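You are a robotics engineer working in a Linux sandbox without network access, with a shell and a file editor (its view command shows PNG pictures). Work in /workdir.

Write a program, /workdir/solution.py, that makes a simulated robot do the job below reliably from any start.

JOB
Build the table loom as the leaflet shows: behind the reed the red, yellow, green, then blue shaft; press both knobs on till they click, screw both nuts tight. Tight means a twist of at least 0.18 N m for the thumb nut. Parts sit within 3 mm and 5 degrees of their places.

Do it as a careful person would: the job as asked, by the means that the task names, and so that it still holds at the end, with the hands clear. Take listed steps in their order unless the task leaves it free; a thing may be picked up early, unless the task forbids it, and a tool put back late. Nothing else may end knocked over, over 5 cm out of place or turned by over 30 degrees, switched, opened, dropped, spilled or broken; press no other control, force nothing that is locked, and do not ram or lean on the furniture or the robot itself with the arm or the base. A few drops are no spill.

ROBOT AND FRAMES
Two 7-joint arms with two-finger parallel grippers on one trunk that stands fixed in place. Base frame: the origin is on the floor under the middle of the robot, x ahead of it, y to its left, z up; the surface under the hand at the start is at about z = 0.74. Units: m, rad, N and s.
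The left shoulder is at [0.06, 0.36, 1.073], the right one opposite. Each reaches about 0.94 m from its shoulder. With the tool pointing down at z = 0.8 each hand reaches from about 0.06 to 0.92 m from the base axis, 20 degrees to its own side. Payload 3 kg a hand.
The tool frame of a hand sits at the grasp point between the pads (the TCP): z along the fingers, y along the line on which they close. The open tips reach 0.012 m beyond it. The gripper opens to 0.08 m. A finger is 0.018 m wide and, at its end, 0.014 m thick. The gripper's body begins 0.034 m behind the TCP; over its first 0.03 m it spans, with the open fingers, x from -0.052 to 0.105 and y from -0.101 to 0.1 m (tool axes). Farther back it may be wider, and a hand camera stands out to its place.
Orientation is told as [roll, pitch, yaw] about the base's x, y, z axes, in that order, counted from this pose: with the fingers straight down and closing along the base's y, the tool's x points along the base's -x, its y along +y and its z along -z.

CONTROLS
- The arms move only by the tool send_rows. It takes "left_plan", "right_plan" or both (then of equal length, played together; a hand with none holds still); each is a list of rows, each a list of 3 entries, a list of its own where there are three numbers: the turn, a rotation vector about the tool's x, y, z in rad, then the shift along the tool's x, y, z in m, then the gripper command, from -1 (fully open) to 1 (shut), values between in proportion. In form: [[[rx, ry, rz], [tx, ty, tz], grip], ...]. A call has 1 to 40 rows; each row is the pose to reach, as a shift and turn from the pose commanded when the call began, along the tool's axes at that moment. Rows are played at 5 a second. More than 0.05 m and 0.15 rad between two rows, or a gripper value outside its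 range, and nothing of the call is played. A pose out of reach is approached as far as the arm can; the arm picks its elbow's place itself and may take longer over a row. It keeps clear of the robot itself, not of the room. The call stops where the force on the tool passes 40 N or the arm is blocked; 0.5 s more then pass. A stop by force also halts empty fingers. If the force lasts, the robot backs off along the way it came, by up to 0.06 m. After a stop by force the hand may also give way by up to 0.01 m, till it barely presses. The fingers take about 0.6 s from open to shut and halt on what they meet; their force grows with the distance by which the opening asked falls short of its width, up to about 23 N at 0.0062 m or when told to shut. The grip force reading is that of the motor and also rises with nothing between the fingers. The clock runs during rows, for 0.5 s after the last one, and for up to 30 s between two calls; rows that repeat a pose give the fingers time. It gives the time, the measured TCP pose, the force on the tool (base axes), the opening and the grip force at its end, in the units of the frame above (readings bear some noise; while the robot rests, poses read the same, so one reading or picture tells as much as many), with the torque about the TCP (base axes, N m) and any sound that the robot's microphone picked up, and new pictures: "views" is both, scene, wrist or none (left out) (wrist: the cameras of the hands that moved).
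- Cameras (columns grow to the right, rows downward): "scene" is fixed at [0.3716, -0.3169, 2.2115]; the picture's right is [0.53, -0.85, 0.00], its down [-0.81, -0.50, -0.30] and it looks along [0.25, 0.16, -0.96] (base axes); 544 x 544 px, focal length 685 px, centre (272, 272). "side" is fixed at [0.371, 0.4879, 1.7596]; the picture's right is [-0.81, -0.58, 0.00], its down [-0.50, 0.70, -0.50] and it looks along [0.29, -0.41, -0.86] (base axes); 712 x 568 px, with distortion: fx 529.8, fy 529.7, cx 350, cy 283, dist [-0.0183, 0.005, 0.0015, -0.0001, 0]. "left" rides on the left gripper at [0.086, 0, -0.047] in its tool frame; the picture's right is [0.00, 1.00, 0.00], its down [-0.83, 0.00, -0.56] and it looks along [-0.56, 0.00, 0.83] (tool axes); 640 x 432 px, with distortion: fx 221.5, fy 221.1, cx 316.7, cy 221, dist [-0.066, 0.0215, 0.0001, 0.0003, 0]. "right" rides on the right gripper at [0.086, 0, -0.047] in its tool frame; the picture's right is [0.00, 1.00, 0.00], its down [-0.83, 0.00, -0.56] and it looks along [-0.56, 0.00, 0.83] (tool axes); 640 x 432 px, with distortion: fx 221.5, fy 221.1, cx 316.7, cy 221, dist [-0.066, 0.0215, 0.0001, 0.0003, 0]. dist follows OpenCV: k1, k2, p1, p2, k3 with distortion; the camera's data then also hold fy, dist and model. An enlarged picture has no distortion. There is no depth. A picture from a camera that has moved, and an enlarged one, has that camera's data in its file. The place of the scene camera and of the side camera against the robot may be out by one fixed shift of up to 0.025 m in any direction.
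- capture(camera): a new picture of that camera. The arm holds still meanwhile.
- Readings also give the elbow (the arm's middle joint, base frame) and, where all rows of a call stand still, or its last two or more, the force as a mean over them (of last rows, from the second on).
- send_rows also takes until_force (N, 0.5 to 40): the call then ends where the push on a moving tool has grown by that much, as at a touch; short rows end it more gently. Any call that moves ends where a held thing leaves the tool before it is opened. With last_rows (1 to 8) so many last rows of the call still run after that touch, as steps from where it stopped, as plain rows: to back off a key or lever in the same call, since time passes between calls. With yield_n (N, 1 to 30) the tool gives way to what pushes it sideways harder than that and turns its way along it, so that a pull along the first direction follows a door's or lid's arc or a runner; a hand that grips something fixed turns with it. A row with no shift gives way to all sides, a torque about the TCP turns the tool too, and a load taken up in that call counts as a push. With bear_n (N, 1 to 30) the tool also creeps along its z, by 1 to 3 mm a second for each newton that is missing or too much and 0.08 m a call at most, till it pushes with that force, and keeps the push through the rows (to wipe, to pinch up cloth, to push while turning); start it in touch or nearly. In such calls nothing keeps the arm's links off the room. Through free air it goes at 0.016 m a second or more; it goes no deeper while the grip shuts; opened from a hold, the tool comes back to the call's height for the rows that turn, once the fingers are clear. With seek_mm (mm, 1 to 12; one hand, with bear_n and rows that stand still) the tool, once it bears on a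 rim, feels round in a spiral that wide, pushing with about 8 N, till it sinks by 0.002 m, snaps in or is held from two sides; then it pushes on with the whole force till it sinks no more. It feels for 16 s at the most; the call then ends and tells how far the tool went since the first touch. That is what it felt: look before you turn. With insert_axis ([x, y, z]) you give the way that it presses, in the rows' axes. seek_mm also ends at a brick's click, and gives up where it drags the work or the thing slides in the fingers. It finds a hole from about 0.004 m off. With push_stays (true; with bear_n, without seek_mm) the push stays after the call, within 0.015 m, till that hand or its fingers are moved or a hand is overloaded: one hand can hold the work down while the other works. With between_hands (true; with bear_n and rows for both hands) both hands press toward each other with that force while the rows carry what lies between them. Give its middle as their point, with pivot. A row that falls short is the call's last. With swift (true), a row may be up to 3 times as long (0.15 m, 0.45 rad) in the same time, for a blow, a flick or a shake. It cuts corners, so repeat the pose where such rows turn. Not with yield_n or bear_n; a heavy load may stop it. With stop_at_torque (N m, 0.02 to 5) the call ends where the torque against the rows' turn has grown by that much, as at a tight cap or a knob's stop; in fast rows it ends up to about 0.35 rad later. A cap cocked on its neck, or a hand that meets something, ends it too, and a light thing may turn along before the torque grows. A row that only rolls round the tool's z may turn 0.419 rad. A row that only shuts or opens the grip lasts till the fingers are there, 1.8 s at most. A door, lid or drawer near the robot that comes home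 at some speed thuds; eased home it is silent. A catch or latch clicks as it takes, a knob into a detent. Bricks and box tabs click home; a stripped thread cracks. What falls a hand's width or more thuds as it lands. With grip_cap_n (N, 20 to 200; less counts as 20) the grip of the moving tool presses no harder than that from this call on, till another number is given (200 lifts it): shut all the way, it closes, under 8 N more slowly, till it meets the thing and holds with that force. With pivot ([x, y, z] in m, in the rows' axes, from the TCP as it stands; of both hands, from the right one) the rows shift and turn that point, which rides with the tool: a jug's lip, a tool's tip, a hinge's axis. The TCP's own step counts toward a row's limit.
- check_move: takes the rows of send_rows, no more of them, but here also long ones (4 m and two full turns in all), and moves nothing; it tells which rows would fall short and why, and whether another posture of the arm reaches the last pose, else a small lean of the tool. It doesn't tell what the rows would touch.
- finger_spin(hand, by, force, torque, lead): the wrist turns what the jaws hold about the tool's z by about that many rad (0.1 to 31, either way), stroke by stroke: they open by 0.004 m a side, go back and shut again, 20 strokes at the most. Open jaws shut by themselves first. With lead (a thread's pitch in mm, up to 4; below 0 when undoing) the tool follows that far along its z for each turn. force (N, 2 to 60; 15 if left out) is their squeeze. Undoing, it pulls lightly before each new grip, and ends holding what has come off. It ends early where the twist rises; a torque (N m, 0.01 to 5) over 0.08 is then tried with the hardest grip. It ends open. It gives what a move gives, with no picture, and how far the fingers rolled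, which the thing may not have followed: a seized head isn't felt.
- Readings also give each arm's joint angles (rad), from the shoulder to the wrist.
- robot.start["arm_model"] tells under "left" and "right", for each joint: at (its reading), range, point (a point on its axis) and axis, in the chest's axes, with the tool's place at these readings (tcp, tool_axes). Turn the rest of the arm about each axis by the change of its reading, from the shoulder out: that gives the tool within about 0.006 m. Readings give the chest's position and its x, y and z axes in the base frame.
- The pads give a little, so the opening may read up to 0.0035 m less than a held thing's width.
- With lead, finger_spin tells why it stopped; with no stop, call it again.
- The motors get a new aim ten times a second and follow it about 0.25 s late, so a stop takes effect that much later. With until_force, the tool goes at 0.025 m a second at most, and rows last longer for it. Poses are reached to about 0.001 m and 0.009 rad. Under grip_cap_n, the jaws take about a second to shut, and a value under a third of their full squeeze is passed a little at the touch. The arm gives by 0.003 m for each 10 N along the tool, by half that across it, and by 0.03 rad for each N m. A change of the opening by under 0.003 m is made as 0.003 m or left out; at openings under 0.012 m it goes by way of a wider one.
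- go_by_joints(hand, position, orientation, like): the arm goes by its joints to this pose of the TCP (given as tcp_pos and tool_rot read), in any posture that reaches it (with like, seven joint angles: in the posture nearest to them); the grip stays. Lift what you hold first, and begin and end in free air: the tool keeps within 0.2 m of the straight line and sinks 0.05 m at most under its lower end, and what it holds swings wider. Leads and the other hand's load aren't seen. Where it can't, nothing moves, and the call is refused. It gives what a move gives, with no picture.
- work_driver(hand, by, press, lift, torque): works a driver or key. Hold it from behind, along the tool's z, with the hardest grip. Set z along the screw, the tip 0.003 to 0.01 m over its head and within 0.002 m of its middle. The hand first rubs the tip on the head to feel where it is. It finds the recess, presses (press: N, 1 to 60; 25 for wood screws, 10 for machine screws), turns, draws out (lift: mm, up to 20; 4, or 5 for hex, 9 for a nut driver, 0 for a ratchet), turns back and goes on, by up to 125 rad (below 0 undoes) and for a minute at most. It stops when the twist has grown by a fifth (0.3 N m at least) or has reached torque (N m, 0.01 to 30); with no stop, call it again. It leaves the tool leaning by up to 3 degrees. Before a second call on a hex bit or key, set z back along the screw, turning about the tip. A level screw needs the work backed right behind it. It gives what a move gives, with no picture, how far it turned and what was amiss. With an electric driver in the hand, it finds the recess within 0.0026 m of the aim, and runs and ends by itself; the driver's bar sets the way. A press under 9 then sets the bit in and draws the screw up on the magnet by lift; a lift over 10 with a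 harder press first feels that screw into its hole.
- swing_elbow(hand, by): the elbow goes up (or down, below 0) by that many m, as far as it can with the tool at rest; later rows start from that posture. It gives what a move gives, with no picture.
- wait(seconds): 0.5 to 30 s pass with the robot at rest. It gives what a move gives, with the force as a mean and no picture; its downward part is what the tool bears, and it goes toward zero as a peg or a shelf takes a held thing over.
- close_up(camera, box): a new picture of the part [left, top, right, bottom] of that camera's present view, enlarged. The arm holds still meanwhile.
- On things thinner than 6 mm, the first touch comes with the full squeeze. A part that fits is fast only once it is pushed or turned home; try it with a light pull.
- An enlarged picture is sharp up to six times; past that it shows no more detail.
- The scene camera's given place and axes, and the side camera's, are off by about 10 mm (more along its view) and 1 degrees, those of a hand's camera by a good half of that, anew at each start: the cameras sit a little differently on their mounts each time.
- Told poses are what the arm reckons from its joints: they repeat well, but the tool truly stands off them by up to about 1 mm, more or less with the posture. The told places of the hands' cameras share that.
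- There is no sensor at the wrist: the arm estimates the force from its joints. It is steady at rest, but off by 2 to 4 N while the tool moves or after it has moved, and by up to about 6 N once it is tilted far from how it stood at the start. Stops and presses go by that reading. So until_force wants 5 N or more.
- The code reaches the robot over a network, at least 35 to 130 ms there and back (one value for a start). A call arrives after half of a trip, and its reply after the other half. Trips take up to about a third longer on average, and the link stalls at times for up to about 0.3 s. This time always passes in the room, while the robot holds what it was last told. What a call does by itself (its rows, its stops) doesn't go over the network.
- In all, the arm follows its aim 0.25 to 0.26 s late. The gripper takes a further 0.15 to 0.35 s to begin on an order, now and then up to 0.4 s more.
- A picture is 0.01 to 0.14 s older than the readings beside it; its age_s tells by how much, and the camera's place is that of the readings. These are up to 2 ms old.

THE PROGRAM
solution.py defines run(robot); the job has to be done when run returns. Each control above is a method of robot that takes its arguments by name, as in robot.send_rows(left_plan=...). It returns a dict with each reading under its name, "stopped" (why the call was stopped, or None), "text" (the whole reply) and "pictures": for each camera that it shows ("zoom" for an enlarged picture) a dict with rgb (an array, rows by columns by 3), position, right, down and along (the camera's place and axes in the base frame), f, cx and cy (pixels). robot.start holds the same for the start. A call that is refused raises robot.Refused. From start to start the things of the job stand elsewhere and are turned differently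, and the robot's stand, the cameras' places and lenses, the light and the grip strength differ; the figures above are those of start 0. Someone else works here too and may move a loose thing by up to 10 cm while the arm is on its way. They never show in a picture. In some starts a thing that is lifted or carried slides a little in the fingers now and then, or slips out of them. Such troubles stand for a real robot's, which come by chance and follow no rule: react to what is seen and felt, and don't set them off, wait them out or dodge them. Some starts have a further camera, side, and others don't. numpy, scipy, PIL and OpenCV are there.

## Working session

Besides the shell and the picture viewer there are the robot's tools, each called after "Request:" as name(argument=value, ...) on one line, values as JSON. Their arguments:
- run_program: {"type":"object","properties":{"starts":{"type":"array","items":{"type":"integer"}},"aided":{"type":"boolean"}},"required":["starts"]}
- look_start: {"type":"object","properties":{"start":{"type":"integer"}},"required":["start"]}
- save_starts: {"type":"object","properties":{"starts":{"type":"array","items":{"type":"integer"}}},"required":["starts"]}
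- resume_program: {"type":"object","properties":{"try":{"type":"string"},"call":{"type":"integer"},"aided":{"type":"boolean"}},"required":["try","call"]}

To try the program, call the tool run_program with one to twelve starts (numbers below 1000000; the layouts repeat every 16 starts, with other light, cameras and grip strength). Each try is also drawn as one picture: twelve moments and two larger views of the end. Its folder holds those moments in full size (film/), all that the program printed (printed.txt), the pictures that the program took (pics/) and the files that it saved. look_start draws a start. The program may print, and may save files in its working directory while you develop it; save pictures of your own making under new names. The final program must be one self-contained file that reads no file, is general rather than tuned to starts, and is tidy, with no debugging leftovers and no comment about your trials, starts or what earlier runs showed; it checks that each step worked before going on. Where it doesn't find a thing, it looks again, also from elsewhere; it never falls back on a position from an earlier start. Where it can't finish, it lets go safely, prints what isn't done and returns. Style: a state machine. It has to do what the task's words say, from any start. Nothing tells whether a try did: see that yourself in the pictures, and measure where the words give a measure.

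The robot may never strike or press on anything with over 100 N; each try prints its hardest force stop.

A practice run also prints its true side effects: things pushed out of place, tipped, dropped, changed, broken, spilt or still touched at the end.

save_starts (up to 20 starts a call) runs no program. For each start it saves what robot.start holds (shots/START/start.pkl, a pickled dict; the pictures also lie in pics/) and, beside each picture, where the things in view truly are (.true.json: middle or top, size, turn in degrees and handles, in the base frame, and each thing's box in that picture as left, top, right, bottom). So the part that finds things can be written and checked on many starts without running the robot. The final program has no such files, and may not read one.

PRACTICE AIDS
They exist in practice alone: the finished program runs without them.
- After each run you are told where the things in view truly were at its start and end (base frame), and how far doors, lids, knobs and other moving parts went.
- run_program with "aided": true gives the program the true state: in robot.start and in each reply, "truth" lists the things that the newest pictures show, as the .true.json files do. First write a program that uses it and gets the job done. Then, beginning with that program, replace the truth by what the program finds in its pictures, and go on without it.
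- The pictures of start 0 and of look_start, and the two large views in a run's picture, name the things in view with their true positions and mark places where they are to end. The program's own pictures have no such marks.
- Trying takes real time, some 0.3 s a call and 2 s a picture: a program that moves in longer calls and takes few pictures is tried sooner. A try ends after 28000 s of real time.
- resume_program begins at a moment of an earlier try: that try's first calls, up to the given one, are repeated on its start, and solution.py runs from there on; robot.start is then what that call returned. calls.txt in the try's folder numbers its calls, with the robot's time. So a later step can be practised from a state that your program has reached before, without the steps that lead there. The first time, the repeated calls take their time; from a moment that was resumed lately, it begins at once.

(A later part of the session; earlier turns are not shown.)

```bash
cd /workdir && cat src/30_view.py src/35_find.py
```

```text
# ---------------------------------------------------------------- fitting solids to pictures

NARROWING = (0.0015, 0.0008, 0.0004, 0.0003)


class View:
    """An enlarged, undistorted picture with the pose of its camera."""

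    def __init__(self, picture, mount=None):
        self.rgb = np.asarray(picture["rgb"], np.float32)
        self.tone = cv2.GaussianBlur(np.sqrt(self.rgb + 8), (0, 0), 0.7)
        self.focal = float(picture["f"])
        self.centre = np.array([picture["cx"], picture["cy"]], float) - 0.5
        self.size = np.array(self.rgb.shape[1::-1])
        axes = np.array([picture["right"], picture["down"], picture["along"]], float).T
        self.told = shift(*picture["position"])
        self.told[:3, :3] = Rotation.from_matrix(axes).as_matrix()
        self.pose = self.told if mount is None else self.told @ mount
        self.own, self.load = [], []
        self.white = np.zeros(3)

    def pixel(self, seen):
        """Where points, given in the camera's frame, fall in the picture."""
        return seen[..., :2] / np.maximum(seen[..., 2:], 1e-3) * self.focal + self.centre

    def project(self, points):
        return self.pixel(apply(inverse(self.pose), points))

    def shows(self, pixels, margin=2):
        return np.all((pixels > margin) & (pixels < self.size - 1 - margin), -1)

    def sample(self, image, pixels):
        return cv2.remap(image, pixels.astype(np.float32), None, cv2.INTER_LINEAR, borderMode=cv2.BORDER_REPLICATE)

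    def hidden(self, points, others):
        """Which points are covered by the camera's own fingers, by what they hold or by other solids."""
        covered = np.zeros(len(points), bool)
        for shape, pose in list(others) + self.own + self.load:
            back = inverse(pose)
            covered |= shape.hides(apply(back, self.pose[:3, 3]), apply(back, points), 0.0007)
        return covered


class Sight:
    """The visible edges of one solid in one view, and the contrast across each of them."""

    def __init__(self, view, shape, pose, reach, others=()):
        self.view = view
        local = inverse(view.pose) @ pose
        eye = inverse(local)[:3, 3]
        points, tangents = shape.outline(eye)
        seen = apply(local, points)
        pixels = view.pixel(seen)
        run = view.pixel(apply(local, points + 0.001 * tangents)) - pixels
        scale = view.focal / np.maximum(seen[:, 2], 1e-3)
        good = (seen[:, 2] > 0.02) & view.shows(pixels, 4) & (np.linalg.norm(run, axis=1) > 0.0002 * scale)
        good[good] = ~shape.hides(eye, points[good])
        good[good] = ~view.hidden(apply(pose, points[good]), others)
        self.points, self.tangents, self.scale = points[good], tangents[good], scale[good]
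        run = unit(run[good])
        self.normals = run[:, ::-1] * [1, -1]
        self.start = np.sum(pixels[good] * self.normals, 1)
        self.count = int(good.sum())
        self.target, self.weight = self.start.copy(), np.zeros(self.count)
        if self.count:
            self.half = int(np.clip(reach * np.percentile(self.scale, 90), 3, 90)) + 2
            steps = np.arange(-self.half - 1, self.half + 2)
            line = pixels[good][:, None] + steps[:, None] * self.normals[:, None]
            tone = sum(view.sample(view.tone, line + k * run[:, None]) for k in (-1.5, 0, 1.5)) / 3
            self.slope = np.linalg.norm(tone[:, 2:] - tone[:, :-2], axis=2) * view.shows(line[:, 1:-1])
            rim = np.pad(self.slope, ((0, 0), (1, 1)), constant_values=np.inf)
            self.peaks = (self.slope >= rim[:, 2:]) & (self.slope > rim[:, :-2])
            self.strength = np.clip((self.slope - 0.15) / (self.slope + 0.5), 0, 1)

    def across(self, local):
        return np.sum(self.view.pixel(apply(local, self.points)) * self.normals, 1)

    def choose(self, local, width):
        """Takes for each edge point the clearest step in tone within about width of where it is expected."""
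        if not self.count:
            return
        expected = self.across(local) - self.start + self.half
        spread = np.maximum(width * self.scale, 1.0)[:, None]
        near = np.exp(-0.5 * ((np.arange(2 * self.half + 1) - expected[:, None]) / spread) ** 2)
        merit = self.strength * self.peaks * near
        rows, best = np.arange(self.count), np.clip(merit.argmax(1), 1, 2 * self.half - 1)
        before, top, after = (self.slope[rows, best + k] for k in (-1, 0, 1))
        fine = np.clip(0.5 * (before - after) / np.minimum(before - 2 * top + after, -1e-6), -0.5, 0.5)
        self.target = self.start + best + fine - self.half
        self.weight = self.strength[rows, best] * (merit[rows, best] > 0.02)

    def misses(self, local):
        """How far each edge point lies from its step, in units of the expected scatter."""
        return (self.across(local) - self.target) / np.hypot(0.4, 0.00015 * self.scale)

    def agreement(self, local):
        return (self.weight > 0.1) & (np.abs(self.misses(local)) < 2.5)


def agreed_share(sights, place, numbers):
    """The share of edge points that lie on a step in tone; the long edges and those at either end count alike."""
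    agreed, counts = np.zeros((2, 3))
    for k, sight in enumerate(sights):
        if sight.count:
            group = np.where(np.abs(sight.tangents[:, 0]) > 0.7, 0, np.where(sight.points[:, 0] > 0, 1, 2))
            agreed += np.bincount(group, sight.agreement(place(numbers, k)), 3)
            counts += np.bincount(group, minlength=3)
    return float(np.sum(agreed / (counts + 4)) / max(np.sum(counts / (counts + 4)), 1.5))


def solve(sights, place, spread, start=None, widths=NARROWING):
    """Robust least squares. place(numbers, k) is the solid's pose in the camera of sight k.

    spread tells how far each number is expected from zero. A width of None keeps the chosen steps.
    Returns the numbers and their standard errors.
    """
    spread = np.asarray(spread, float)
    free = np.flatnonzero(spread)
    numbers = np.zeros(len(spread)) if start is None else np.array(start, float)
    errors = spread.copy()
    used = [k for k, sight in enumerate(sights) if sight.count]
    if not used:
        return numbers, errors

    def misses(trial):
        return np.concatenate([sights[k].misses(place(trial, k)) for k in used])

    for width in widths:
        if width:
            for k in used:
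                sights[k].choose(place(numbers, k), width)
        weight = np.concatenate([sights[k].weight for k in used])
        limit = max(1.5, (width or 0.003) / 0.0004)
        now = misses(numbers)
        slopes = np.stack([(misses(numbers + 1e-6 * np.eye(len(spread))[j]) - now) / 1e-6 for j in free], 1)
        step = np.zeros(len(free))
        for _ in range(5):
            trust = 0.1 * weight / (1 + ((now + slopes @ step) / limit) ** 2) ** 2
            normal = (slopes.T * trust) @ slopes + np.diag(spread[free] ** -2.0)
            step = -np.linalg.solve(normal, (slopes.T * trust) @ now + numbers[free] / spread[free] ** 2)
        numbers[free] += step
        errors[free] = np.sqrt(np.diag(np.linalg.inv(normal)))
    return numbers, errors


def scan(sights, place, ranges):
    """Tries a grid of numbers (ranges: the values of each) and returns those under which the edges fit best."""
    grid = np.array(list(itertools.product(*ranges)), float)
    score = np.zeros(len(grid))
    for k, sight in enumerate(sights):
        if not sight.count:
            continue
        some = slice(None, None, 1 + sight.count // 350)
        zero = sight.across(place(np.zeros(len(ranges)), k))
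        slopes = np.stack([(sight.across(place(1e-5 * e, k)) - zero) / 1e-5 for e in np.eye(len(ranges))])
        blur = max(0.8, 0.0005 * np.median(sight.scale))
        merit = (sight.strength * sight.peaks)[some].astype(np.float32)
        merit = np.minimum(cv2.GaussianBlur(merit, (0, 1), blur) * blur * 2.5, 0.8)
        merit[:, [0, -1]] = 0
        index = (grid @ slopes[:, some] + (zero - sight.start)[some] + sight.half + 0.5).astype(np.int32)
        score += merit[np.arange(len(merit)), np.clip(index, 0, 2 * sight.half)].sum(1) * some.step
    return grid[score.argmax()]


def settle(views, shape, pose, spread, others=(), pivot=(0, 0, 0)):
    """Fits a solid that may have shifted and turned about pivot by as much as spread tells, axis by axis.

    Returns its pose and how well its edges agree.
    """
    there, back = pose @ shift(*pivot), inverse(shift(*pivot))
    seen_from = [inverse(view.pose) @ there for view in views]

    def place(numbers, k):
        return seen_from[k] @ twist(numbers) @ back

    extent = np.abs(shape.corners - pivot).max(0)
    spans = spread * np.r_[1, 1, 1, np.maximum(np.roll(extent, 1), np.roll(extent, 2))]
    steps = np.where((spans >= np.sort(spans)[-3]) & (spans > 0.0012), np.minimum(np.ceil(spans / 0.0007), 8), 0)
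    ranges = [np.arange(-count, count + 1) * most / max(count, 1) for count, most in zip(steps, spread)]
    numbers = scan([Sight(view, shape, pose, 1.8 * spans.max(), others) for view in views], place, ranges)
    sights = [Sight(view, shape, there @ twist(numbers) @ back, 0.004, others) for view in views]
    numbers, _ = solve(sights, place, spread, numbers, np.minimum(NARROWING, max(spread[:3])))
    return there @ twist(numbers) @ back, agreed_share(sights, place, numbers)


def standing(shape, play):
    """The spread of a solid that stands on the table within play of where it is expected."""
    lever = np.abs(shape.bounds[:, :2]).max()
    return np.array([play, play, 0.001, 0.002, 0.002, min(0.05, 0.7 * play / lever) * (lever > 0.02)])


def calibrate(views, shape, mount, pose):
    """Refines how a hand's camera sits on its mount, from several views of one solid. Returns mount, pose, merit."""
    sights = []
    for view in views:
        view.pose = view.told @ mount
        local = inverse(view.pose) @ pose

        def alone(numbers, _):
            return local @ twist(numbers)

        across, rise, yaws = np.arange(-18, 18.1, 1.2) * MM, np.arange(-12, 13, 3) * MM, np.arange(-3, 4) * 0.5 * DEG
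        numbers = scan([Sight(view, shape, pose, 0.03)], alone, [across, across, rise, [0], [0], yaws])
        for _ in range(2):
            sight = Sight(view, shape, pose @ twist(numbers), 0.005)
            numbers, _ = solve([sight], alone, [0.01] * 3 + [0.02] * 3, numbers, (0.003, 0.002, 0.001, 0.0005))
        sights.append(sight)

    def place(numbers, k):
        return inverse(views[k].pose @ twist(numbers[:6])) @ pose @ twist(numbers[6:])

    spread = [0.006] * 3 + [0.01] * 3 + [0.01, 0.01, 0.0005, 0.0005, 0.0005, 0.02]
    numbers, _ = solve(sights, place, spread, widths=(None, None, None, 0.001, 0.0005, 0.0003))
    worst = min(sight.agreement(place(numbers, k)).mean() if sight.count else 0 for k, sight in enumerate(sights))
    return mount @ twist(numbers[:6]), pose @ twist(numbers[6:]), worst


# ---------------------------------------------------------------- finding the parts

TABLE_Z = 0.74
FARTHEST = 1.0
GRAIN = 0.002
# Colours as warmth, greenness and lightness against the table top, with their scatter.
PAINTS = {
    "table": ((0.0, 0.0, -0.05), (0.10, 0.05, 0.30)),
    "pine": ((0.68, 0.07, 0.43), (0.30, 0.10, 0.27)),
    "cherry": ((1.08, -0.01, 0.10), (0.25, 0.10, 0.27)),
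    "walnut": ((0.88, -0.03, -0.16), (0.25, 0.10, 0.27)),
    "cream": ((0.37, 0.02, 0.60), (0.15, 0.08, 0.22)),
    "black": ((0.26, -0.02, -0.30), (0.07, 0.05, 0.40)),
    "brass": ((1.05, 0.20, 0.15), (0.40, 0.11, 0.50)),
    "red": ((1.20, -0.40, -0.15), (0.35, 0.15, 0.35)),
    "yellow": ((1.25, 0.36, 0.30), (0.35, 0.12, 0.35)),
    "green": ((0.30, 0.40, -0.13), (0.25, 0.15, 0.35)),
    "blue": ((-0.55, -0.16, -0.10), (0.20, 0.10, 0.35)),
}


class Kind:
    """A sort of part: its solid, its colour, and the face (in mm) that it shows from above."""

    def __init__(self, shape, paint, face, rest=0, count=1, flips=False):
        self.shape, self.paint, self.count, self.flips = SHAPES[shape], paint, count, flips
        self.form = shape
        self.rest = TABLE_Z + rest * MM
        length, width, self.height = np.array(face) * MM
        self.round = length == width
        if self.round:
            angle = np.linspace(0, 2 * np.pi, 20, endpoint=False)
            self.normals = np.c_[np.cos(angle), np.sin(angle)]
            self.rim, self.weights = self.normals * length / 2, np.full(20, 1.5 / 20)
            self.inside, self.beyond = self.rim * 0.68, self.rim + self.normals * 0.009
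        else:
            sides = [(x * length, s * width / 2) for s in (-1, 1) for x in np.linspace(-0.47, 0.47, 14)]
            ends = [(s * length / 2, y * width) for s in (-1, 1) for y in (-0.25, 0, 0.25)]
            self.rim, self.normals = np.array(sides + ends), np.array([(0, 1)] * 28 + [(1, 0)] * 6)
            self.weights = np.array([1 / 28] * 28 + [0.5 / 6] * 6)
            aside = max(0.2 * width, width / 2 - 0.045)
            self.inside = np.array([(x * length, s * aside) for x in np.linspace(-0.46, 0.46, 12) for s in (-1, 1)])
            self.beyond = np.array([(s * (length / 2 + 0.008), 0) for s in (-1, 1)])
        self.margin = np.abs(self.rim).max() * 1.5 + 0.012


SHAFT_ORDER = ("red", "yellow", "green", "blue")
KINDS = {
    "base": Kind("base", "walnut", (270, 324, 26), flips=True),
    "side": Kind("side", "pine", (300, 16, 100), count=2),
    "post": Kind("post", "pine", (106, 22, 166), count=2, flips=True),
    "reed": Kind("reed", "pine", (170, 8, 135), rest=5),
    **{paint + " shaft": Kind("shaft", paint, (166, 6, 105), rest=5) for paint in SHAFT_ORDER},
    "cloth roller": Kind("roller", "blue", (140, 31, 0), rest=21, flips=True),
    "warp roller": Kind("roller", "cream", (140, 31, 0), rest=21, flips=True),
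    "beam": Kind("beam", "cherry", (268, 16, 26), count=2),
    "castle top": Kind("top", "cherry", (212, 44, 16)),
    "reed cap": Kind("cap", "cherry", (190, 22, 24)),
    "knob": Kind("knob", "black", (33, 33, 23), count=2),
    "nut": Kind("nut", "brass", (25.4, 25.4, 16), count=2),
}


def colours(rgb):
    log = np.log(rgb + 6)
    return np.stack([log[..., 0] - log[..., 2], log[..., 1] - (log[..., 0] + log[..., 2]) / 2, log.mean(-1)], -1)


def likeness(view, paint, rgb):
    middle, scatter = np.array(PAINTS[paint])
    return np.exp(-0.5 * np.sum(((colours(rgb) - view.white - middle) / scatter) ** 2, -1))


def plan_view(view, image, bounds, z, grain=GRAIN):
    """The picture laid on a level plane; rows run along x and columns along y. Also tells what is covered."""
    xs, ys = (np.arange(low, high, grain) for low, high in np.transpose(bounds))
    pixels = view.project(np.stack(np.meshgrid(xs, ys, [z], indexing="ij"), -1)[:, :, 0])
    return view.sample(image, np.clip(pixels, -9, 9999)), view.shows(pixels)


def bare(views, bounds, z, grain=GRAIN):
    """Where some picture looks through the level z onto the bare table."""
    maps = []
    for view in views:
        table = cv2.erode((likeness(view, "table", view.tone ** 2 - 8) > 0.3).astype(np.uint8), np.ones((5, 5)))
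        table, covered = plan_view(view, table, bounds, z, grain)
        maps.append((table > 0) & covered)
    return np.any(maps, 0)


def propose(view, kind, wide, room, most=4):
    """Upright poses at which the picture shows something like the kind's top face, within the room of a map."""
    tone, covered = plan_view(view, view.tone, wide, kind.rest + kind.height)
    paint = np.minimum(1.6 * likeness(view, kind.paint, tone ** 2 - 8), 1) * covered * room - 0.5 * ~room
    tone = cv2.GaussianBlur(tone, (0, 0), 0.6)
    slopes = np.stack(np.gradient(tone, axis=(0, 1)), -1) * covered[..., None, None]
    seeds = cv2.dilate((paint > 0.3).astype(np.uint8), np.ones((7, 7) if kind.round else (1, 1)))
    rim = int(kind.margin / GRAIN)
    seeds = np.argwhere(seeds[rim:-rim, rim:-rim]) + rim
    if not len(seeds):
        return []
    yaws = np.zeros(1) if kind.round else np.arange(0, np.pi, min(0.06, 0.003 / np.abs(kind.rim).max()))
    turns = np.array([[np.cos(yaws), np.sin(yaws)], [-np.sin(yaws), np.cos(yaws)]]).transpose(2, 0, 1)
    columns = paint.shape[1]

    def offsets(points):
        return np.rint(points @ turns / GRAIN).astype(int) @ [columns, 1]

    spots, paint = seeds @ [columns, 1], paint.ravel().astype(np.float32)
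    rough = sum(paint[spots[:, None] + column] for column in offsets(kind.inside[::3]).T).ravel()
    keep = np.argpartition(-rough, min(len(rough) - 1, 30000))[:30000]
    spot, yaw = spots[keep // len(yaws), None], keep % len(yaws)
    step = slopes.reshape(-1, 3, 2)[spot + offsets(kind.rim)[yaw]]
    step = np.linalg.norm(np.einsum("npcd,npd->npc", step, (kind.normals @ turns)[yaw]), axis=2)
    score = paint[spot + offsets(kind.inside)[yaw]].mean(1) - 0.5 * paint[spot + offsets(kind.beyond)[yaw]].clip(0).mean(1)
    score = score + step / (step + 0.5) @ kind.weights
    places = wide[0] + seeds[keep // len(yaws)] * GRAIN
    found = []
    while len(found) < most and score.max() > 0.6:
        best = score.argmax()
        found.append((score[best], upright(*places[best], kind.rest, yaws[yaw[best]])))
        score[np.linalg.norm(places - places[best], axis=1) < 0.012] = 0
    return found


def tinted(view, paint):
    """The view with no other steps in tone than those at the border of a paint."""
    mask = copy.copy(view)
    mask.tone = np.dstack([2 * np.minimum(5 * likeness(view, paint, view.tone ** 2 - 8), 1)] * 3).astype(np.float32)
    return mask


def spots(view, kind, pose, flat, others):
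    """The colours that a view shows at points on the level of a part's top face; covered ones are left out."""
    points = apply(pose, np.c_[flat, np.full(len(flat), kind.height)])
    pixels = view.project(points)
    seen = view.shows(pixels) & ~view.hidden(points, others)
    return view.sample(view.rgb, pixels[None])[0, seen]


def painted(view, kind, pose, others=()):
    """How much of a part's top face is in view at pose, and how well that has its colour and ends where it should."""
    inside = spots(view, kind, pose, kind.inside, others)
    if not len(inside):
        return 0.0, 0.0
    match = np.minimum(5 * likeness(view, kind.paint, inside), 1).mean()
    if kind.round:
        beyond = spots(view, kind, pose, kind.beyond, list(others) + [(kind.shape, pose)])
        contrast = np.linalg.norm(colours(beyond) - np.median(colours(inside), 0), axis=1)
        match *= (np.minimum(contrast / 0.25, 1) ** 2).mean() if len(beyond) else 0.5
    if kind.form == "roller":
        long_end = spots(view, kind, pose, [(0.132, y) for y in np.linspace(-0.008, 0.008, 17)], others)
        match *= np.clip(np.ptp(colours(long_end)[:, 2]) / 0.5, 0.6, 1) if len(long_end) else 0.8
    return len(inside) / len(kind.inside), match


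def locate(views, kind, pose, others=(), play=0.005):
    """Fits a part, by its coloured piece first if it has one. Returns its pose and a merit from 0 to 1."""
    shares = []
    if kind.form in MARKS:
        mark = MARKS[kind.form]
        pose, agreed = settle([tinted(view, kind.paint) for view in views], mark, pose, standing(mark, play), others)
        play, shares = min(play, 0.002), [agreed]
    pose, agreed = settle(views, kind.shape, pose, standing(kind.shape, play), others)
    return pose, np.mean(shares + [agreed]) * max(painted(view, kind, pose, others) for view in views)[1]


def weigh(views, kind, pose, others):
    """Fits a proposal in the two views that show it best. Returns its merit, from 0 to 1, and its pose."""
    def worth(view):
        sight_line = pose[:3, 3] - view.pose[:3, 3]
        return painted(view, kind, pose, others)[0] ** 2 * view.focal * -sight_line[2] / (sight_line @ sight_line)

    worths = np.array([worth(view) for view in views])
    chosen = [views[k] for k in np.argsort(-worths)[:2] if worths[k] > 0.4 * worths.max()]
    best = 0.0, pose
    for flip in (0, np.pi)[:1 + kind.flips]:
        fits = [locate([view], kind, pose @ turn(z=flip), others, 0.008) for view in chosen]
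        merits = [merit * min(1, 0.4 + painted(view, kind, at, others)[0]) for view, (at, merit) in zip(chosen, fits)]
        if merits and np.mean(merits) > best[0]:
            best = np.mean(merits), fits[int(np.argmax(merits))][0]
    return best


def footprint(shape, pose, origin, grain=GRAIN):
    """The outline of a solid from above, in the cells of a plan view."""
    return cv2.convexHull(np.rint((apply(pose, shape.corners)[:, 1::-1] - origin[::-1]) / grain).astype(np.int32))


def candidates(views, kind, bounds, others=()):
    """All likely poses of a kind with their merits, best first."""
    wide = np.array(bounds) + [[-kind.margin], [kind.margin]]
    levels = {"post": (0.05, 0.5, 0.95), "side": (0.1, 0.6)}.get(kind.form, (0.95,))
    room = np.ones(plan_view(views[0], views[0].tone, wide, 0)[1].shape, np.uint8)
    for level in levels:
        room[bare(views, wide, kind.rest + level * kind.height)] = 0
    for shape, pose in others:
        if shape is not STANDS.get(kind.form):
            cv2.fillConvexPoly(room, footprint(shape, pose, wide[0]), 0)
    proposals = sorted((p for view in views for p in propose(view, kind, wide, room > 0)), key=lambda p: -p[0])
    tried = []
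    for _, pose in proposals:
        if len(tried) < 3 + 2 * kind.count and all(apart(pose, known)[0] > 0.008 for known in tried):
            tried.append(pose)
    return sorted((weigh(views, kind, pose, others) for pose in tried), key=lambda c: -c[0])


def rough_place(views, kind, bounds):
    """Where the views on the whole put a large part, however their cameras sit; None if they show none."""
    wide = np.array(bounds) + [[-kind.margin], [kind.margin]]
    room = np.ones(plan_view(views[0], views[0].tone, wide, 0)[1].shape, bool)
    found = sorted((p for view in views for p in propose(view, kind, wide, room, 1)), key=lambda p: -p[0])
    if not found:
        return None
    best = found[0][1]
    alike = np.array([(*pose[:2, 3], wrap(yaw_of(pose) - yaw_of(best), np.pi)) for _, pose in found])
    x, y, yaw = alike[np.all(np.abs(alike - alike[0]) < (0.03, 0.03, 0.06), 1)].mean(0)
    return upright(x, y, kind.rest, yaw_of(best) + yaw)


def table_white(view):
    """The colour of the table top, which is the bluest large thing under the camera."""
    below = view.pose[:2, 3]
    rgb, covered = plan_view(view, view.rgb, [below + (0.03, -0.45), below + (0.45, 0.45)], TABLE_Z, 0.01)
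    found = colours(rgb[covered])
    return np.median(found[found[:, 0] < np.percentile(found[:, 0], 40)], 0)


def table_bounds(views):
    """The near and far corner of the table top, as far as the hands can work on it."""
    area, grain = np.array([(0.2, -1.3), (FARTHEST, 1.3)]), 0.004
    top = cv2.morphologyEx(bare(views, area, TABLE_Z, grain).astype(np.uint8), cv2.MORPH_OPEN, np.ones((3, 3)))
    _, labels, sizes, _ = cv2.connectedComponentsWithStats(cv2.dilate(top, np.ones((9, 9))))
    top = (top > 0) & (labels == 1 + sizes[1:, cv2.CC_STAT_AREA].argmax())
    front = int(np.median(top.argmax(0)[top.any(0)]))
    strip = np.flatnonzero(top[front:front + 25].mean(0) > 0.4)
    return area[0] + grain * np.array([(front, strip[0]), (np.flatnonzero(top.any(1))[-1], strip[-1])])
```

```bash
cd /workdir && cat src/40_arm.py src/50_bench.py
```

```text
# ---------------------------------------------------------------- the arms

FINGERS_DOWN = np.diag([-1.0, 1.0, -1.0, 1.0])
FULL_OPEN = 0.08
SHUT = 0.0
WRIST_BACK, WRIST_ASIDE, WRIST_REACH = 0.207, 0.088, 0.715
UPPER_ARM, FOREARM = 0.327, 0.393
FINGER = [(18, 13.5, (-6, 12)), (19, 17, (-11, -6)), (20, 21, (-18, -11)), (22, 26, (-34, -18))]
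HAND_BODY = [
    block(40, 202, (-107, -34)), block((-52, 0), 36, (-85, -45)), block((72, 112), 30, (-86, -49)),
    block((0, 90), 20, (-110, -70)), block(96, 96, (-170, -107)), block(130, 130, (-270, -150))]


class Setback(Exception):
    """A step did not work out; the state machine may try it again."""


def finger_boxes(opening):
    gap = opening / 2 / MM
    return [block(wide, (s * gap, s * (gap + thick)), span) for s in (-1, 1) for wide, thick, span in FINGER]


def hand_boxes(opening):
    return np.array(finger_boxes(opening) + HAND_BODY)


def tool_at(point, yaw=0.0, tilt=0.0):
    """Fingers down, turned by yaw; a positive tilt leans them towards the camera's side."""
    return upright(*point, yaw) @ FINGERS_DOWN @ turn(y=tilt)


class Arm:
    """One arm with its gripper and camera."""

    def __init__(self, robot, name):
        self.robot, self.name = robot, name
        self.sign = 1 if name == "left" else -1
        start = robot.start
        self.shoulder = np.array(start["chest position"]) + start["arm_model"][name]["point"][1]
        self.told = ""
        self.read(start)
        self.aim = self.pose
        self.opening = FULL_OPEN
        picture = start["pictures"][name]
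        self.frame = np.array(picture["rgb"].shape[1::-1], float)
        self.optics = picture["f"], np.array([picture["cx"], picture["cy"]]), picture.get("dist", (0, 0))
        self.lens = inverse(self.pose) @ View(picture).told
        self.mount, self.white = np.eye(4), np.zeros(3)
        self.home = tool_at((0.36, 0.5 * self.sign, 1.1))
        self.load, self.held, self.other = None, None, None
        self.shunned = []

    def read(self, reply):
        name = self.name
        self.pose = shift(*reply[name + "_tcp_pos"])
        self.pose[:3, :3] = Rotation.from_euler("xyz", reply[name + "_tool_rot"]).as_matrix()
        self.pose = self.pose @ FINGERS_DOWN
        self.force = np.array(reply[name + "_ft_force"])
        self.torque = np.array(reply[name + "_wrist_torque"])
        self.width = reply[name + "_gripper_width"]
        self.told += reply["text"]
        return reply

    @property
    def point(self):
        return self.pose[:3, 3]

    @property
    def bereft(self):
        """Whether the fingers have lost their load."""
        return bool(self.load) and self.width < 0.5 * self.load.grasp.width

    def slack(self, pose):
        """How far a tool pose lies inside the arm's reach."""
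        span = pose[:3, 3] - WRIST_BACK * pose[:3, 2] - self.shoulder
        along = span @ pose[:3, 2]
        return WRIST_REACH - np.hypot(np.sqrt(span @ span - along ** 2) - WRIST_ASIDE, along)

    def limb(self, pose):
        """Boxes round the wrist and the forearm, with the elbow up, and the pose of their frame."""
        x, y, _ = apply(inverse(pose), self.shoulder)
        frame = pose @ turn(z=np.arctan2(y, x))
        wrist = np.array([WRIST_ASIDE, 0, -WRIST_BACK])
        span = self.shoulder - apply(frame, wrist)
        length, ahead = np.linalg.norm(span), unit(span)
        along = min(FOREARM, (length ** 2 + FOREARM ** 2 - UPPER_ARM ** 2) / (2 * length))
        to_elbow = along * ahead + np.sqrt(FOREARM ** 2 - along ** 2) * unit(UP - ahead * ahead[2])
        middles = wrist + np.outer([0, 0.25, 0.5], to_elbow @ frame[:3, :3])
        return middles[:, None] + block(100, 150, 100), frame

    def drawn_in(self, pose):
        """The pose itself or, if that is out of reach, the first one in reach on the way to the shoulder."""
        inward = unit((self.shoulder - pose[:3, 3]) * (1 - UP))
        for _ in range(8):
            pose = shift(*inward * max(0.0, -self.slack(pose))) @ pose
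        return pose

    def winding(self, pose):
        """How far the last joint stands from the middle of its range, and the yaw unwound to suit."""
        span = pose[:3, 3] - WRIST_BACK * pose[:3, 2] - self.shoulder
        middle = np.arctan2(span[1], span[0]) - self.sign * 45 * DEG
        wound = wrap(np.arctan2(-pose[0, 1], pose[1, 1]) - middle)
        return wound, middle + wound

    def between(self, a, b, step=0.04, swing=0.13):
        """Poses on the straight way from a to b, which yaw the way round that the wrist allows."""
        yaws = [self.winding(pose)[1] for pose in (a, b)]
        if apart(a, b)[1] < 30 * DEG:
            yaws[1] = yaws[0] + wrap(yaws[1] - yaws[0])
        leans = [turn(z=-yaw) @ pose for yaw, pose in zip(yaws, (a, b))]
        angle = np.hypot(yaws[1] - yaws[0], apart(*leans)[1])
        count = max(1, int(np.ceil(max(apart(a, b)[0] / step, angle / swing))))
        poses = []
        for share in np.arange(1, count + 1) / count:
            pose = turn(z=yaws[0] + share * (yaws[1] - yaws[0])) @ blend(*leans, share)
            pose[:3, 3] = a[:3, 3] + share * (b[:3, 3] - a[:3, 3])
            poses.append(pose)
        return poses

    def through(self, start, goals, **pace):
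        return [pose for a, b in zip([start] + list(goals), goals) for pose in self.between(a, b, **pace)]

    def plan(self, poses):
        steps = [untwist(inverse(self.aim) @ pose) for pose in poses]
        grip = float(np.clip(1 - 2 * self.opening / FULL_OPEN, -1, 1))
        return {self.name + "_plan": [[s[3:].tolist(), s[:3].tolist(), grip] for s in steps]}

    def play(self, poses, **options):
        """Sends poses as rows, counted from the last aim. Returns why the arm stopped, or None."""
        while poses:
            count = 1
            while count < min(40, len(poses)) and apart(self.aim, poses[count])[1] < 2.7:
                count += 1
            reply = self.read(self.robot.send_rows(**self.plan(poses[:count]), **options))
            self.other.read(reply)
            self.aim, poses = self.pose if reply["stopped"] else poses[count - 1], poses[count:]
            if self.bereft:
                raise Setback(f"the {self.load.name} has slipped out of the fingers")
            if "limit" in (reply["stopped"] or ""):
                raise Setback(f"the {self.name} hand has run into something")
            if reply["stopped"]:
                return reply["stopped"]
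        return None

    def go(self, *goals, step=0.04, **options):
        """Moves through free air, taking out the error that the last move left."""
        self.aim = self.pose
        poses = self.through(self.pose, goals, step=step)
        stopped = self.play(poses + poses[-1:], **options)
        if not stopped and 0.002 < apart(self.pose, goals[-1])[0] < 0.03:
            self.aim = self.pose
            stopped = self.play([goals[-1]] * 2, **options)
        return stopped

    def centre(self, point, goal):
        """Shifts the tool until a point that rides with it lies on the z axis of goal, as nearly as the arm steps."""
        for _ in range(4):
            off = apply(inverse(goal) @ self.pose, point)[:2]
            if np.abs(off).max() < 0.0005:
                return
            self.play([shift(*goal[:3, :2] @ (-off * (np.abs(off) > 0.0003))) @ self.aim])

    def close_in(self, goal, force=10):
        """Goes the last way to a pose slowly. Returns why it stopped short, or None."""
        return self.play(self.between(self.aim, goal, step=0.005) + [goal], until_force=force)

    def jaws(self, opening, **options):
        self.opening = opening
        self.play([self.aim] * 2, **options)

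    def spin(self, angle, pitch, torque):
        """Turns what lies between the fingers. Returns how far they rolled and whether the twist stopped them."""
        reply = self.read(self.robot.finger_spin(hand=self.name, by=angle, lead=pitch / MM, torque=torque))
        self.aim, self.opening = self.pose, self.width
        return reply["fingers rolled"], "twist" in (reply["stopped"] or "")

    def unwind(self):
        """Goes home by the joints, into the posture that the arm had at the start."""
        angles = Rotation.from_matrix((self.home @ FINGERS_DOWN)[:3, :3]).as_euler("xyz")
        self.read(self.robot.go_by_joints(hand=self.name, position=self.home[:3, 3].tolist(), orientation=angles.tolist(),
                                          like=self.robot.start[self.name + "_joint angles"]))
        self.aim = self.pose

    def look(self, points, most=5.0):
        """An enlarged picture that holds the points as far as the camera sees them."""
        focal, centre, bend = self.optics
        seen = apply(inverse(self.pose @ self.lens @ self.mount), np.asarray(points))
        rays = np.clip(seen[:, :2] / np.maximum(seen[:, 2:], 0.01), -1.6, 1.6)
        square = np.sum(rays ** 2, 1, keepdims=True)
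        pixels = rays * (1 + bend[0] * square + bend[1] * square ** 2) * focal + centre
        low, high = np.clip([pixels.min(0) - 8, pixels.max(0) + 8], 0, self.frame)
        half = self.frame / 2 * np.clip(np.max((high - low) / self.frame), 1 / most, 1)
        middle = np.clip((low + high) / 2, half, self.frame - half)
        reply = self.robot.close_up(camera=self.name, box=np.r_[middle - half, middle + half].tolist())
        view = View(reply["pictures"]["zoom"], self.mount)
        view.white = self.white
        view.own = [(Shape(finger_boxes(self.width) + HAND_BODY[:1]), self.pose)]
        if self.load:
            view.load = [(self.load.shape, self.pose @ self.held)]
        return view


# ---------------------------------------------------------------- the loom and the bench

FRAME = ("side", "beam", "post", "top")


class Seat:
    """A place in the loom, in mm in the base's frame, for a kind of part.

    depth is the way from the first possible touch to the place; hosts name the seats that carry it.
    """

    def __init__(self, name, kind, at, depth, hosts=(), yaw=0, pitch=0, drop=0):
        self.name, self.kind, self.hosts = name, kind, hosts
        self.pose = upright(*np.array(at) * MM, yaw * DEG) @ turn(y=pitch * DEG)
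        self.depth, self.drop = depth * MM, drop * MM
        self.part = None


def leaflet():
    """The steps of the leaflet in their order; the seats within one step may be filled in any order."""
    ends = (("left", -1), ("right", 1))
    sides, posts = ("left side", "right side"), ("left post", "right post")
    rollers = (("cloth", -92), ("warp", 92))
    return [
        [Seat(end + " side", "side", (113 * s, 0, 10), 16, yaw=90) for end, s in ends],
        [Seat(use + " roller", use + " roller", (0, y, 79), 36, sides) for use, y in rollers],
        [Seat(use + " knob", "knob", (123, y, 79), 19, (use + " roller",), pitch=90) for use, y in rollers],
        [Seat(end + " beam", "beam", (0, y, 94), 10, sides) for end, y in (("front", -132), ("back", 132))],
        [Seat(end + " post", "post", (87 * s, 14, 10), 16, yaw=90 * s) for end, s in ends],
        *[[Seat(paint + " shaft", paint + " shaft", (0, 24 * k - 22, 62), 114, posts)] for k, paint in enumerate(SHAFT_ORDER)],
        [Seat("castle top", "castle top", (0, 14, 176), 28, posts)],
        [Seat(end + " nut", "nut", (91 * s, 14, 192), 12, (end + " post",), drop=6) for end, s in ends],
        [Seat("reed", "reed", (0, -58, 10), 16, drop=10.5)],
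        [Seat("reed cap", "reed cap", (0, -58, 135), 10, ("reed",))],
    ]


class Part:
    """One part of the loom, loose or in its seat."""

    def __init__(self, name, pose):
        self.name, self.kind, self.pose = name, KINDS[name], pose
        self.shape, self.grasp = self.kind.shape, GRASPS[self.kind.form]
        self.seat, self.place = None, None


class Bench:
    """What is known of the table and of the things on it."""

    def __init__(self, bounds, base):
        self.bounds = bounds
        (front, right), (_, left) = bounds / MM
        self.table = Shape([block((front, 2000), (right, left), (TABLE_Z / MM - 100, TABLE_Z / MM))]), np.eye(4)
        self.base = Part("base", base)
        self.base.place = np.eye(4)
        self.parts, self.stands = [self.base], []
        self.free = np.zeros([len(np.arange(low, high, GRAIN)) for low, high in bounds.T], bool)

    def named(self, name):
        return [part for part in self.parts if part.name == name]

    def hosts(self, seat):
        return [part for part in self.parts if part.seat and part.seat.name in seat.hosts]

    def actual(self, seat, place):
        """Where a place in the base's frame is to be found, as the hosts of its seat stand."""
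        moved = [inverse(self.base.pose) @ host.pose @ inverse(host.place) for host in self.hosts(seat)]
        if len(moved) == 2:
            mouth = apply(place, seat.depth * UP)
            touch = np.array([(host.place[0, 3], *mouth[1:]) for host in self.hosts(seat)])
            off = np.array([apply(change, point) for change, point in zip(moved, touch)]) - touch
            yaw = (off[1, 1] - off[0, 1]) / (touch[1, 0] - touch[0, 0])
            moved = [shift(*mouth + off.mean(0)) @ turn(z=yaw) @ shift(*-mouth)]
        return self.base.pose @ (moved or [np.eye(4)])[0] @ place

    def frame(self):
        """The base with the fitted parts that have next to no play in it."""
        return [self.base] + [part for part in self.parts if part.seat and part.kind.form in FRAME]

    def whole(self):
        return Group([(part.shape, part.place) for part in self.frame()])

    def unfitted(self):
        return self.solids(self.base, *(part for part in self.parts if part.seat))

    def loose(self, name):
        return [part for part in self.named(name) if not part.seat]

    def lacking(self):
        return [name for name, kind in KINDS.items() if len(self.named(name)) < kind.count]

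    def solids(self, *but):
        return [(part.shape, part.pose) for part in self.parts if part not in but] + self.stands

    def room(self, *but):
        return Room(self.solids(*but) + [self.table])

    def add(self, name, pose):
        part = Part(name, pose)
        self.parts.append(part)
        stand = STANDS.get(part.kind.form)
        if stand and all(apart(pose, known)[0] > 0.02 for _, known in self.stands):
            self.stands.append((stand, pose))
        return part

    def workplace(self):
        """Where the base has yet to go: square at the table's front, beside the stands. None once it is there."""
        yaw = np.sign(yaw_of(self.base.pose)) * np.pi / 2
        beside = max(apply(pose, shape.corners)[:, 1].max() for shape, pose in self.stands)
        goal = upright(self.bounds[0, 0] + 0.095, beside + 0.19, TABLE_Z, yaw)
        distance, angle = apart(self.base.pose, goal)
        return None if any(part.seat for part in self.parts) or (distance < 0.018 and angle < 3 * DEG) else goal

    def foreseen(self, steps, part):
        """The bench as it will be when the turn of a part has come, and the seats that are open to it."""
        later, goal = copy.copy(self), self.workplace()
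        later.parts = [known if known is part else copy.copy(known) for known in self.parts]
        later.base = later.parts[0]
        later.base.pose = self.base.pose if goal is None else goal
        for step in steps:
            seats = [seat for seat in step if seat.kind == part.name]
            if seats:
                return later, seats
            for seat in step:
                for other in later.loose(seat.kind)[:1]:
                    other.pose, other.seat = later.base.pose @ seat.pose, seat

    def move_base(self, pose):
        """The base is found at pose, and with it all that is fitted."""
        change = pose @ inverse(self.base.pose)
        for part in self.parts:
            if part.seat or part is self.base:
                part.pose = change @ part.pose

    def cells(self, solids, margin=0.0):
        """The cells of the table's map that lie under solids, or under the hull of each group of them."""
        covered = np.zeros(self.free.shape, np.uint8)
        for group in solids:
            hull = cv2.convexHull(np.vstack([footprint(shape, pose, self.bounds[0]) for shape, pose in group]))
            cv2.fillConvexPoly(covered, hull, 1)
            cv2.polylines(covered, [hull], True, 1, 1 + 2 * int(margin / GRAIN))
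        return covered > 0
```

```bash
cd /workdir && cat src/60_plan.py
```

```text
# ---------------------------------------------------------------- choosing hand and grip

FINGER_ROOM = (0.009, 0.006, 0.0035)
BACK_OFF = 0.07
MOST_WINDING = 148 * DEG
AWKWARD = 4.0
DETOUR = 12.0


class Grasp:
    """How a form of part may be held: across its width, at a height and an offset along it (mm), with a tilt.

    Far offsets are not firm enough for fitting. Leans and rolls let the hand come at a slant to take the part.
    rooms are the gaps that the open fingers may keep; shortfall is by how much they may stop early.
    """

    def __init__(self, width, heights, offsets=(0,), tilts=(0,), leans=(0,), spins=2, rolls=(0,), places=(shift(),),
                 rooms=FINGER_ROOM, shortfall=2):
        self.width, self.leans, self.rooms, self.shortfall = width * MM, np.array(leans) * DEG, rooms, shortfall * MM
        self.spins = [turn(z=2 * np.pi * k / spins) for k in range(spins)]
        self.rolls = [turn(x=roll * DEG) for roll in rolls]
        self.grips = []
        for (rank, height), offset, tilt in itertools.product(enumerate(heights), offsets, tilts):
            cost = 0.3 * rank + (offset / 30) ** 2 + (tilt / 25) ** 2
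            for place, yaw in itertools.product(places, (0, np.pi)[:1 + (spins == 1)]):
                self.grips.append((cost, abs(offset) <= 40, place @ tool_at((offset * MM, 0, height * MM), yaw, tilt * DEG)))
        self.grips.sort(key=first)


def first(option):
    return option[0]


def both_ways(*values):
    return (0,) + tuple(sign * value for value in values for sign in (1, -1))


GRASPS = {
    "base": Grasp(36.6, (25.5, 28), both_ways(18, 32), both_ways(10, 20, 30), spins=1,
                  places=pair(lambda s: upright(0.1167 * s, 0.014, 0, 90 * DEG))),
    "side": Grasp(16, (88, 94), both_ways(15), both_ways(10, 20, 30, 38)),
    "post": Grasp(22, (157, 164), both_ways(14, 28, 40), both_ways(10, 20, 30, 40, 48), both_ways(8), spins=1),
    "beam": Grasp(16, (16, 19), both_ways(20, 40, 70, 95), both_ways(10, 20, 30)),
    "top": Grasp(44, (14.5, 17), both_ways(20, 40, 70), both_ways(10, 20, 30)),
    "cap": Grasp(22, (27, 28.5), both_ways(20, 40, 65), both_ways(10, 20, 30)),
    "shaft": Grasp(6, (101, 104), (-12,), both_ways(10), both_ways(4, 8, 12, 16)),
    "reed": Grasp(8, (139,), both_ways(15, 30), both_ways(10), both_ways(6, 12, 16, 20, 24)),
    "roller": Grasp(31, (1, 2.5), both_ways(15), both_ways(10, 20), spins=1, rolls=both_ways(10, 12, 13, 14, 15, 16),
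                    rooms=FINGER_ROOM + (0.001,), shortfall=7),
    "knob": Grasp(33, (17, 19), (0,), (0, 15, 30, 40, 45, 50), spins=24),
    "nut": Grasp(25, (14.5, 16.5), (0,), both_ways(15, 30), spins=12),
}


def raised(pose, height):
    return shift(z=height) @ pose


def backed(tool, way):
    return tool @ shift(z=-way)


def strain(arm, room, tools, opening):
    """What it costs to have the hand at all of these poses; infinite where it cannot be there."""
    slack = min(arm.slack(tool) for tool in tools)
    wound = abs(arm.winding(tools[0])[0])
    slant = np.arccos(min(1, -tools[0][2, 2]))
    if slack < 0 or wound > MOST_WINDING or slant > 56 * DEG:
        return np.inf
    cost = 2 * np.exp(-slack / 0.015) + (wound / MOST_WINDING) ** 6 + slant ** 2
    for pose in arm.shunned:
        distance, angle = apart(pose, tools[0])
        cost += 6 * np.exp(-(distance / 0.15) ** 2 - (angle / 0.3) ** 2)
    hand = hand_boxes(opening)
    for wanted, placed in ((0.002, [(hand, tool) for tool in tools]), (0.004, [(np.array(HAND_BODY), tools[0])]),
                           (0.01, [arm.limb(tools[0])])):
        gap = 5 * wanted
        for boxes, pose in placed:
            gap = room.gap(boxes, pose, gap)
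            if gap < 0:
                return np.inf
        cost += 3 * np.exp(-gap / wanted)
    return cost


class Move:
    """One hand takes a part by a grip and brings it to a goal: a seat or a free spot."""

    def __init__(self, cost, arm, part, grip, taking, goal):
        self.cost, self.arm, self.part, self.grip, self.goal = cost, arm, part, grip, goal
        self.spin, self.lean, self.opening = taking
        self.origin = part.pose
        self.seat, self.place = None, None
        self.attempts, self.turns, self.proven = 0, 0.0, False

    def tool(self):
        return taking_tool(self.origin, self.grip, self.spin, self.lean)

    def fill(self):
        """Takes the part to be in its seat."""
        self.part.pose, self.part.seat, self.part.place, self.seat.part = self.goal, self.seat, self.place, self.part


def taking_tool(pose, grip, spin, lean):
    """The tool's pose on a standing part. With a lean the fingers pinch it at a slant, and deeper, as it will sag."""
    return pose @ spin @ shift(*grip[:3, 3] - 0.035 * lean ** 2 * UP) @ turn(x=lean) @ shift(*-grip[:3, 3]) @ grip


def best_taking(arm, bench, part, pose, grip):
    """The cheapest way to take a part that stands at pose: its cost, and spin, lean and opening."""
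    grasp, best = part.grasp, (np.inf, None)
    others, holding = bench.room(part), hand_boxes(grasp.width)
    for spin in (spin @ roll for spin in grasp.spins for roll in grasp.rolls):
        room = None
        for lean in grasp.leans:
            tool = taking_tool(pose, grip, spin, lean)
            tools, lifted = [tool, backed(tool, 0.02), backed(tool, 0.045)], raised(tool, 0.02)
            if (lean / 0.15) ** 2 > best[0] or any(arm.slack(t) < 0 for t in tools + [lifted]):
                continue
            if others.gap(holding, lifted, 0.002) < 0.002:
                continue
            room = room or Room(bench.solids(part) + [bench.table, (part.shape, pose @ spin)])
            for spare in grasp.rooms:
                opening = grasp.width + 2 * spare + 0.024 * abs(np.sin(lean))
                cost = strain(arm, room, tools, opening) + (lean / 0.15) ** 2
                if cost < best[0]:
                    best = cost, (spin, lean, opening)
    return best


def best_putting(arm, bench, part, goal, grip, seat=None):
    """The cheapest way to put a held part at goal: its cost, and the goal as the part is to be turned."""
    grasp, best = part.grasp, (np.inf, None)
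    if seat and part.name == "nut" and grip[2, 2] > -0.999:
        return best
    if seat and part.name == "knob" and goal[1, 2] * arm.sign < 0:
        return best
    room, (drop, depth) = bench.room(part), (seat.drop, seat.depth) if seat else (0, 0.01)
    for spin in grasp.spins:
        tools = [goal @ spin @ shift(z=way) @ grip for way in (drop, (drop + depth) / 2, depth + 0.01)]
        cost = strain(arm, room, tools + [backed(tools[0], 0.03)], grasp.width + 2 * grasp.rooms[-1])
        if cost < best[0]:
            best = cost, goal @ spin
    return best


# An option is a tuple of cost, hand, grip and what has been worked out for it. Lists of options are sorted by cost.

def holds(arms, part, any_grip=False):
    return [(cost, arm, grip, None) for cost, firm, grip in part.grasp.grips if firm or any_grip for arm in arms]


def worked_out(options, work):
    """The options for which work(hand, grip) finds a way, with the cost of that way added."""
    ways = [(cost, arm, grip, *work(arm, grip)) for cost, arm, grip, _ in options]
    return sorted(((cost + extra, arm, grip, way) for cost, arm, grip, extra, way in ways if extra < np.inf), key=first)


def cheapest(options, work):
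    """The option that costs least together with the way that work finds for it: that cost, the option and the way."""
    best = np.inf, None, None
    for option in options:
        if option[0] >= best[0]:
            break
        extra, way = work(*option[1:3])
        best = min(best, (option[0] + extra, option, way), key=first)
    return best


def taker(bench, part, pose):
    return lambda arm, grip: best_taking(arm, bench, part, pose, grip)


def putter(bench, part, goal, seat=None):
    return lambda arm, grip: best_putting(arm, bench, part, goal, grip, seat)


def ways_to_seat(arms, bench, part, seat):
    return worked_out(holds(arms, part), putter(bench, part, bench.base.pose @ seat.pose, seat))


def best_move(bench, part, puttings):
    """The move for the cheapest way to put a part by which it can also be taken, or None."""
    cost, option, taking = cheapest(puttings, taker(bench, part, part.pose))
    return option and Move(cost, option[1], part, option[2], taking, option[3])


def viewpoint(arm, room, part, tool):
    """A pose behind the one that takes a part, from which the camera sees the part's near end."""
    behind = backed(tool, BACK_OFF)
    ends = apply(part.pose, part.shape.bounds * (1, 0, 0) + part.shape.bounds[1, 2] * UP)
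    for notch in range(6):
        pose = arm.drawn_in(shift(*0.012 * notch * behind[:3, 0] * (1 - UP)) @ behind @ turn(y=6 * DEG * notch))
        seen = apply(inverse(pose @ arm.lens), ends)
        if np.all(seen[:, 1] > -0.75 * seen[:, 2]) and strain(arm, room, [pose], arm.opening) < np.inf:
            return pose
    return arm.drawn_in(behind)


def vantages(arm, room, mouth):
    """Poses of the tool on one level: over the mouth of a seat, then where the camera sees past the load."""
    part, spots = arm.load, [(0, 0)]
    if not part.kind.round:
        eye = (inverse(arm.held) @ arm.lens)[:3, 3]
        along = np.sign(eye[0]) * (min(part.shape.bounds[1, 0], 0.115) + 0.02 - abs(eye[0]))
        half, top = part.shape.bounds[1, 1:]
        aside = np.clip(half * (eye[2] + 0.035) / (eye[2] - top) + 0.015, 0.045, 0.075)
        spots += [(along, side * aside) for side in (-1, 1)]
    hand = hand_boxes(arm.width)
    for level in np.arange(0.035, 0.2, 0.015):
        tools = [arm.drawn_in(mouth @ shift(*spot, level) @ inverse(arm.held)) for spot in spots]
        way = arm.through(tools[0], tools[1:] + tools[:1], step=0.015)
        if all(min(room.gap(hand, tool), room.gap(part.shape.filled, tool @ arm.held)) > 0.012 for tool in way):
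            break
    return tools


def backing_tool(arm, bench, roller):
    """Where shut fingers stand against the short end of a roller's axle."""
    end = upright(*apply(roller.pose, np.array([-0.123, 0, 0])), yaw_of(bench.base.pose))
    tools = [end @ turn(x=lean) @ turn(y=-5 * DEG) @ tool_at((-0.009, 0, 0.003), yaw)
             for yaw in (0, np.pi) for lean in np.array(both_ways(10, 20, 30)) * DEG]
    room = bench.room()
    return min(tools, key=lambda tool: strain(arm, room, [shift(*-0.005 * end[:3, 0]) @ tool], SHUT))


def spots_to_park(bench, later, part):
    """Upright poses on the table that have room around them now and on a later bench, nearest to the part first."""
    grain, margin = 0.03, 0.022
    taken = [[solid] for solid in bench.solids(part) + later.solids(part)]
    blocked = ~bench.free | bench.cells(taken + [[(b.base.shape, b.base.pose) for b in (bench, later)]], margin)
    blocked[:5], blocked[:, :10], blocked[:, -10:] = True, True, True
    front, right = bench.bounds[0] + (0.012 + part.shape.bounds[1, 1], 0.0)
    yaws = [0] if part.kind.round else np.arange(0, np.pi * (1 + part.kind.flips), np.pi / 4)
    poses = [upright(x, y, TABLE_Z, yaw) for x in np.arange(front, 0.9, grain)
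             for y in np.arange(right, bench.bounds[1, 1], grain) for yaw in yaws]
    for pose in sorted(poses, key=lambda pose: np.linalg.norm(pose[:3, 3] - part.pose[:3, 3])):
        corners = apply(pose, part.shape.corners)[:, :2]
        if np.all((corners > bench.bounds[0]) & (corners < bench.bounds[1])):
            if not (bench.cells([[(part.shape, pose)]]) & blocked).any():
                yield pose


def parking_move(bench, later, part, takings, onward):
    """A move to a free spot from which, on the later bench, one of the onward options can follow; or None."""
    best, found = None, 0
    for spot in spots_to_park(bench, later, part):
        cost, option, goal = cheapest(takings, putter(bench, part, spot))
        prospect = cheapest(onward, taker(later, part, spot))[0] if option else np.inf
        if prospect < DETOUR + AWKWARD:
            cost += prospect + 4 * apart(spot, part.pose)[0]
            if not best or cost < best.cost:
                best = Move(cost, option[1], part, option[2], option[3], goal)
            found += 1 if prospect < DETOUR else 0.2
            if found >= 10:
                break
    return best


def resting_place(arm, bench, origin):
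    """Where a hand can set its load down: where it came from, else in another stand or on the table."""
    part = arm.load
    stands = [pose for shape, pose in bench.stands if shape is STANDS.get(part.kind.form)]
    free = [pose for pose in stands if all(apart(pose, other.pose)[0] > 0.02 for other in bench.parts)]
    for goal in itertools.chain([origin], free, spots_to_park(bench, bench, part)):
        putting = best_putting(arm, bench, part, goal, inverse(arm.held))[1]
        if putting is not None:
            return putting
    return origin


def clearing_move(arms, bench, steps):
    """Parks a part that lies in the way of the base, or that would be hard to take when its turn comes."""
    base, goal = bench.base, bench.workplace()
    swept = bench.cells([] if goal is None else [[(base.shape, base.pose), (base.shape, goal)]], 0.008)
    for part in bench.parts:
        if part is base or part.seat or part.kind.form in STANDS:
            continue
        later, seats = bench.foreseen(steps, part)
        in_way = (bench.cells([[(part.shape, part.pose)]]) & swept).any()
        cost = np.inf if in_way else cheapest(holds(arms, part), taker(later, part, part.pose))[0]
        if cost > AWKWARD:
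            takings = worked_out(holds(arms, part, any_grip=True), taker(bench, part, part.pose))
            if takings and takings[0][0] < cost - 2:
                onward = [option for seat in seats for option in ways_to_seat(arms, later, part, seat)]
                onward += [(DETOUR + option[0], *option[1:]) for option in holds(arms, part)]
                move = parking_move(bench, later, part, takings, sorted(onward, key=first))
                if move:
                    return move
    return None


def drawing_move(arms, bench):
    """The move that draws the base to where the hands reach all of the loom; None once it is there."""
    base, goal = bench.base, bench.workplace()
    return None if goal is None else best_move(bench, base, worked_out(holds(arms, base), putter(bench, base, goal)))


def fitting_move(arms, bench, seats):
    """A move for the hardest of the seats that a part can go to directly, else to a spot on the way; or None."""
    direct, relays = [], []
    for seat in seats:
        parts = bench.loose(seat.kind)
        options = ways_to_seat(arms, bench, parts[0], seat) if parts else []
        moves = [move for move in (best_move(bench, part, options) for part in parts) if move]
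        for move in sorted(moves, key=lambda move: move.cost)[:1]:
            move.seat, move.place = seat, inverse(bench.base.pose) @ move.goal
            direct.append(move)
        relays += [(part, options) for part in parts if options and part.kind.form not in STANDS]
    if direct:
        return max(direct, key=lambda move: move.cost)
    for part, options in relays:
        takings = worked_out(holds(arms, part, any_grip=True), taker(bench, part, part.pose))
        move = parking_move(bench, bench, part, takings, options)
        if move:
            return move
    return None
```

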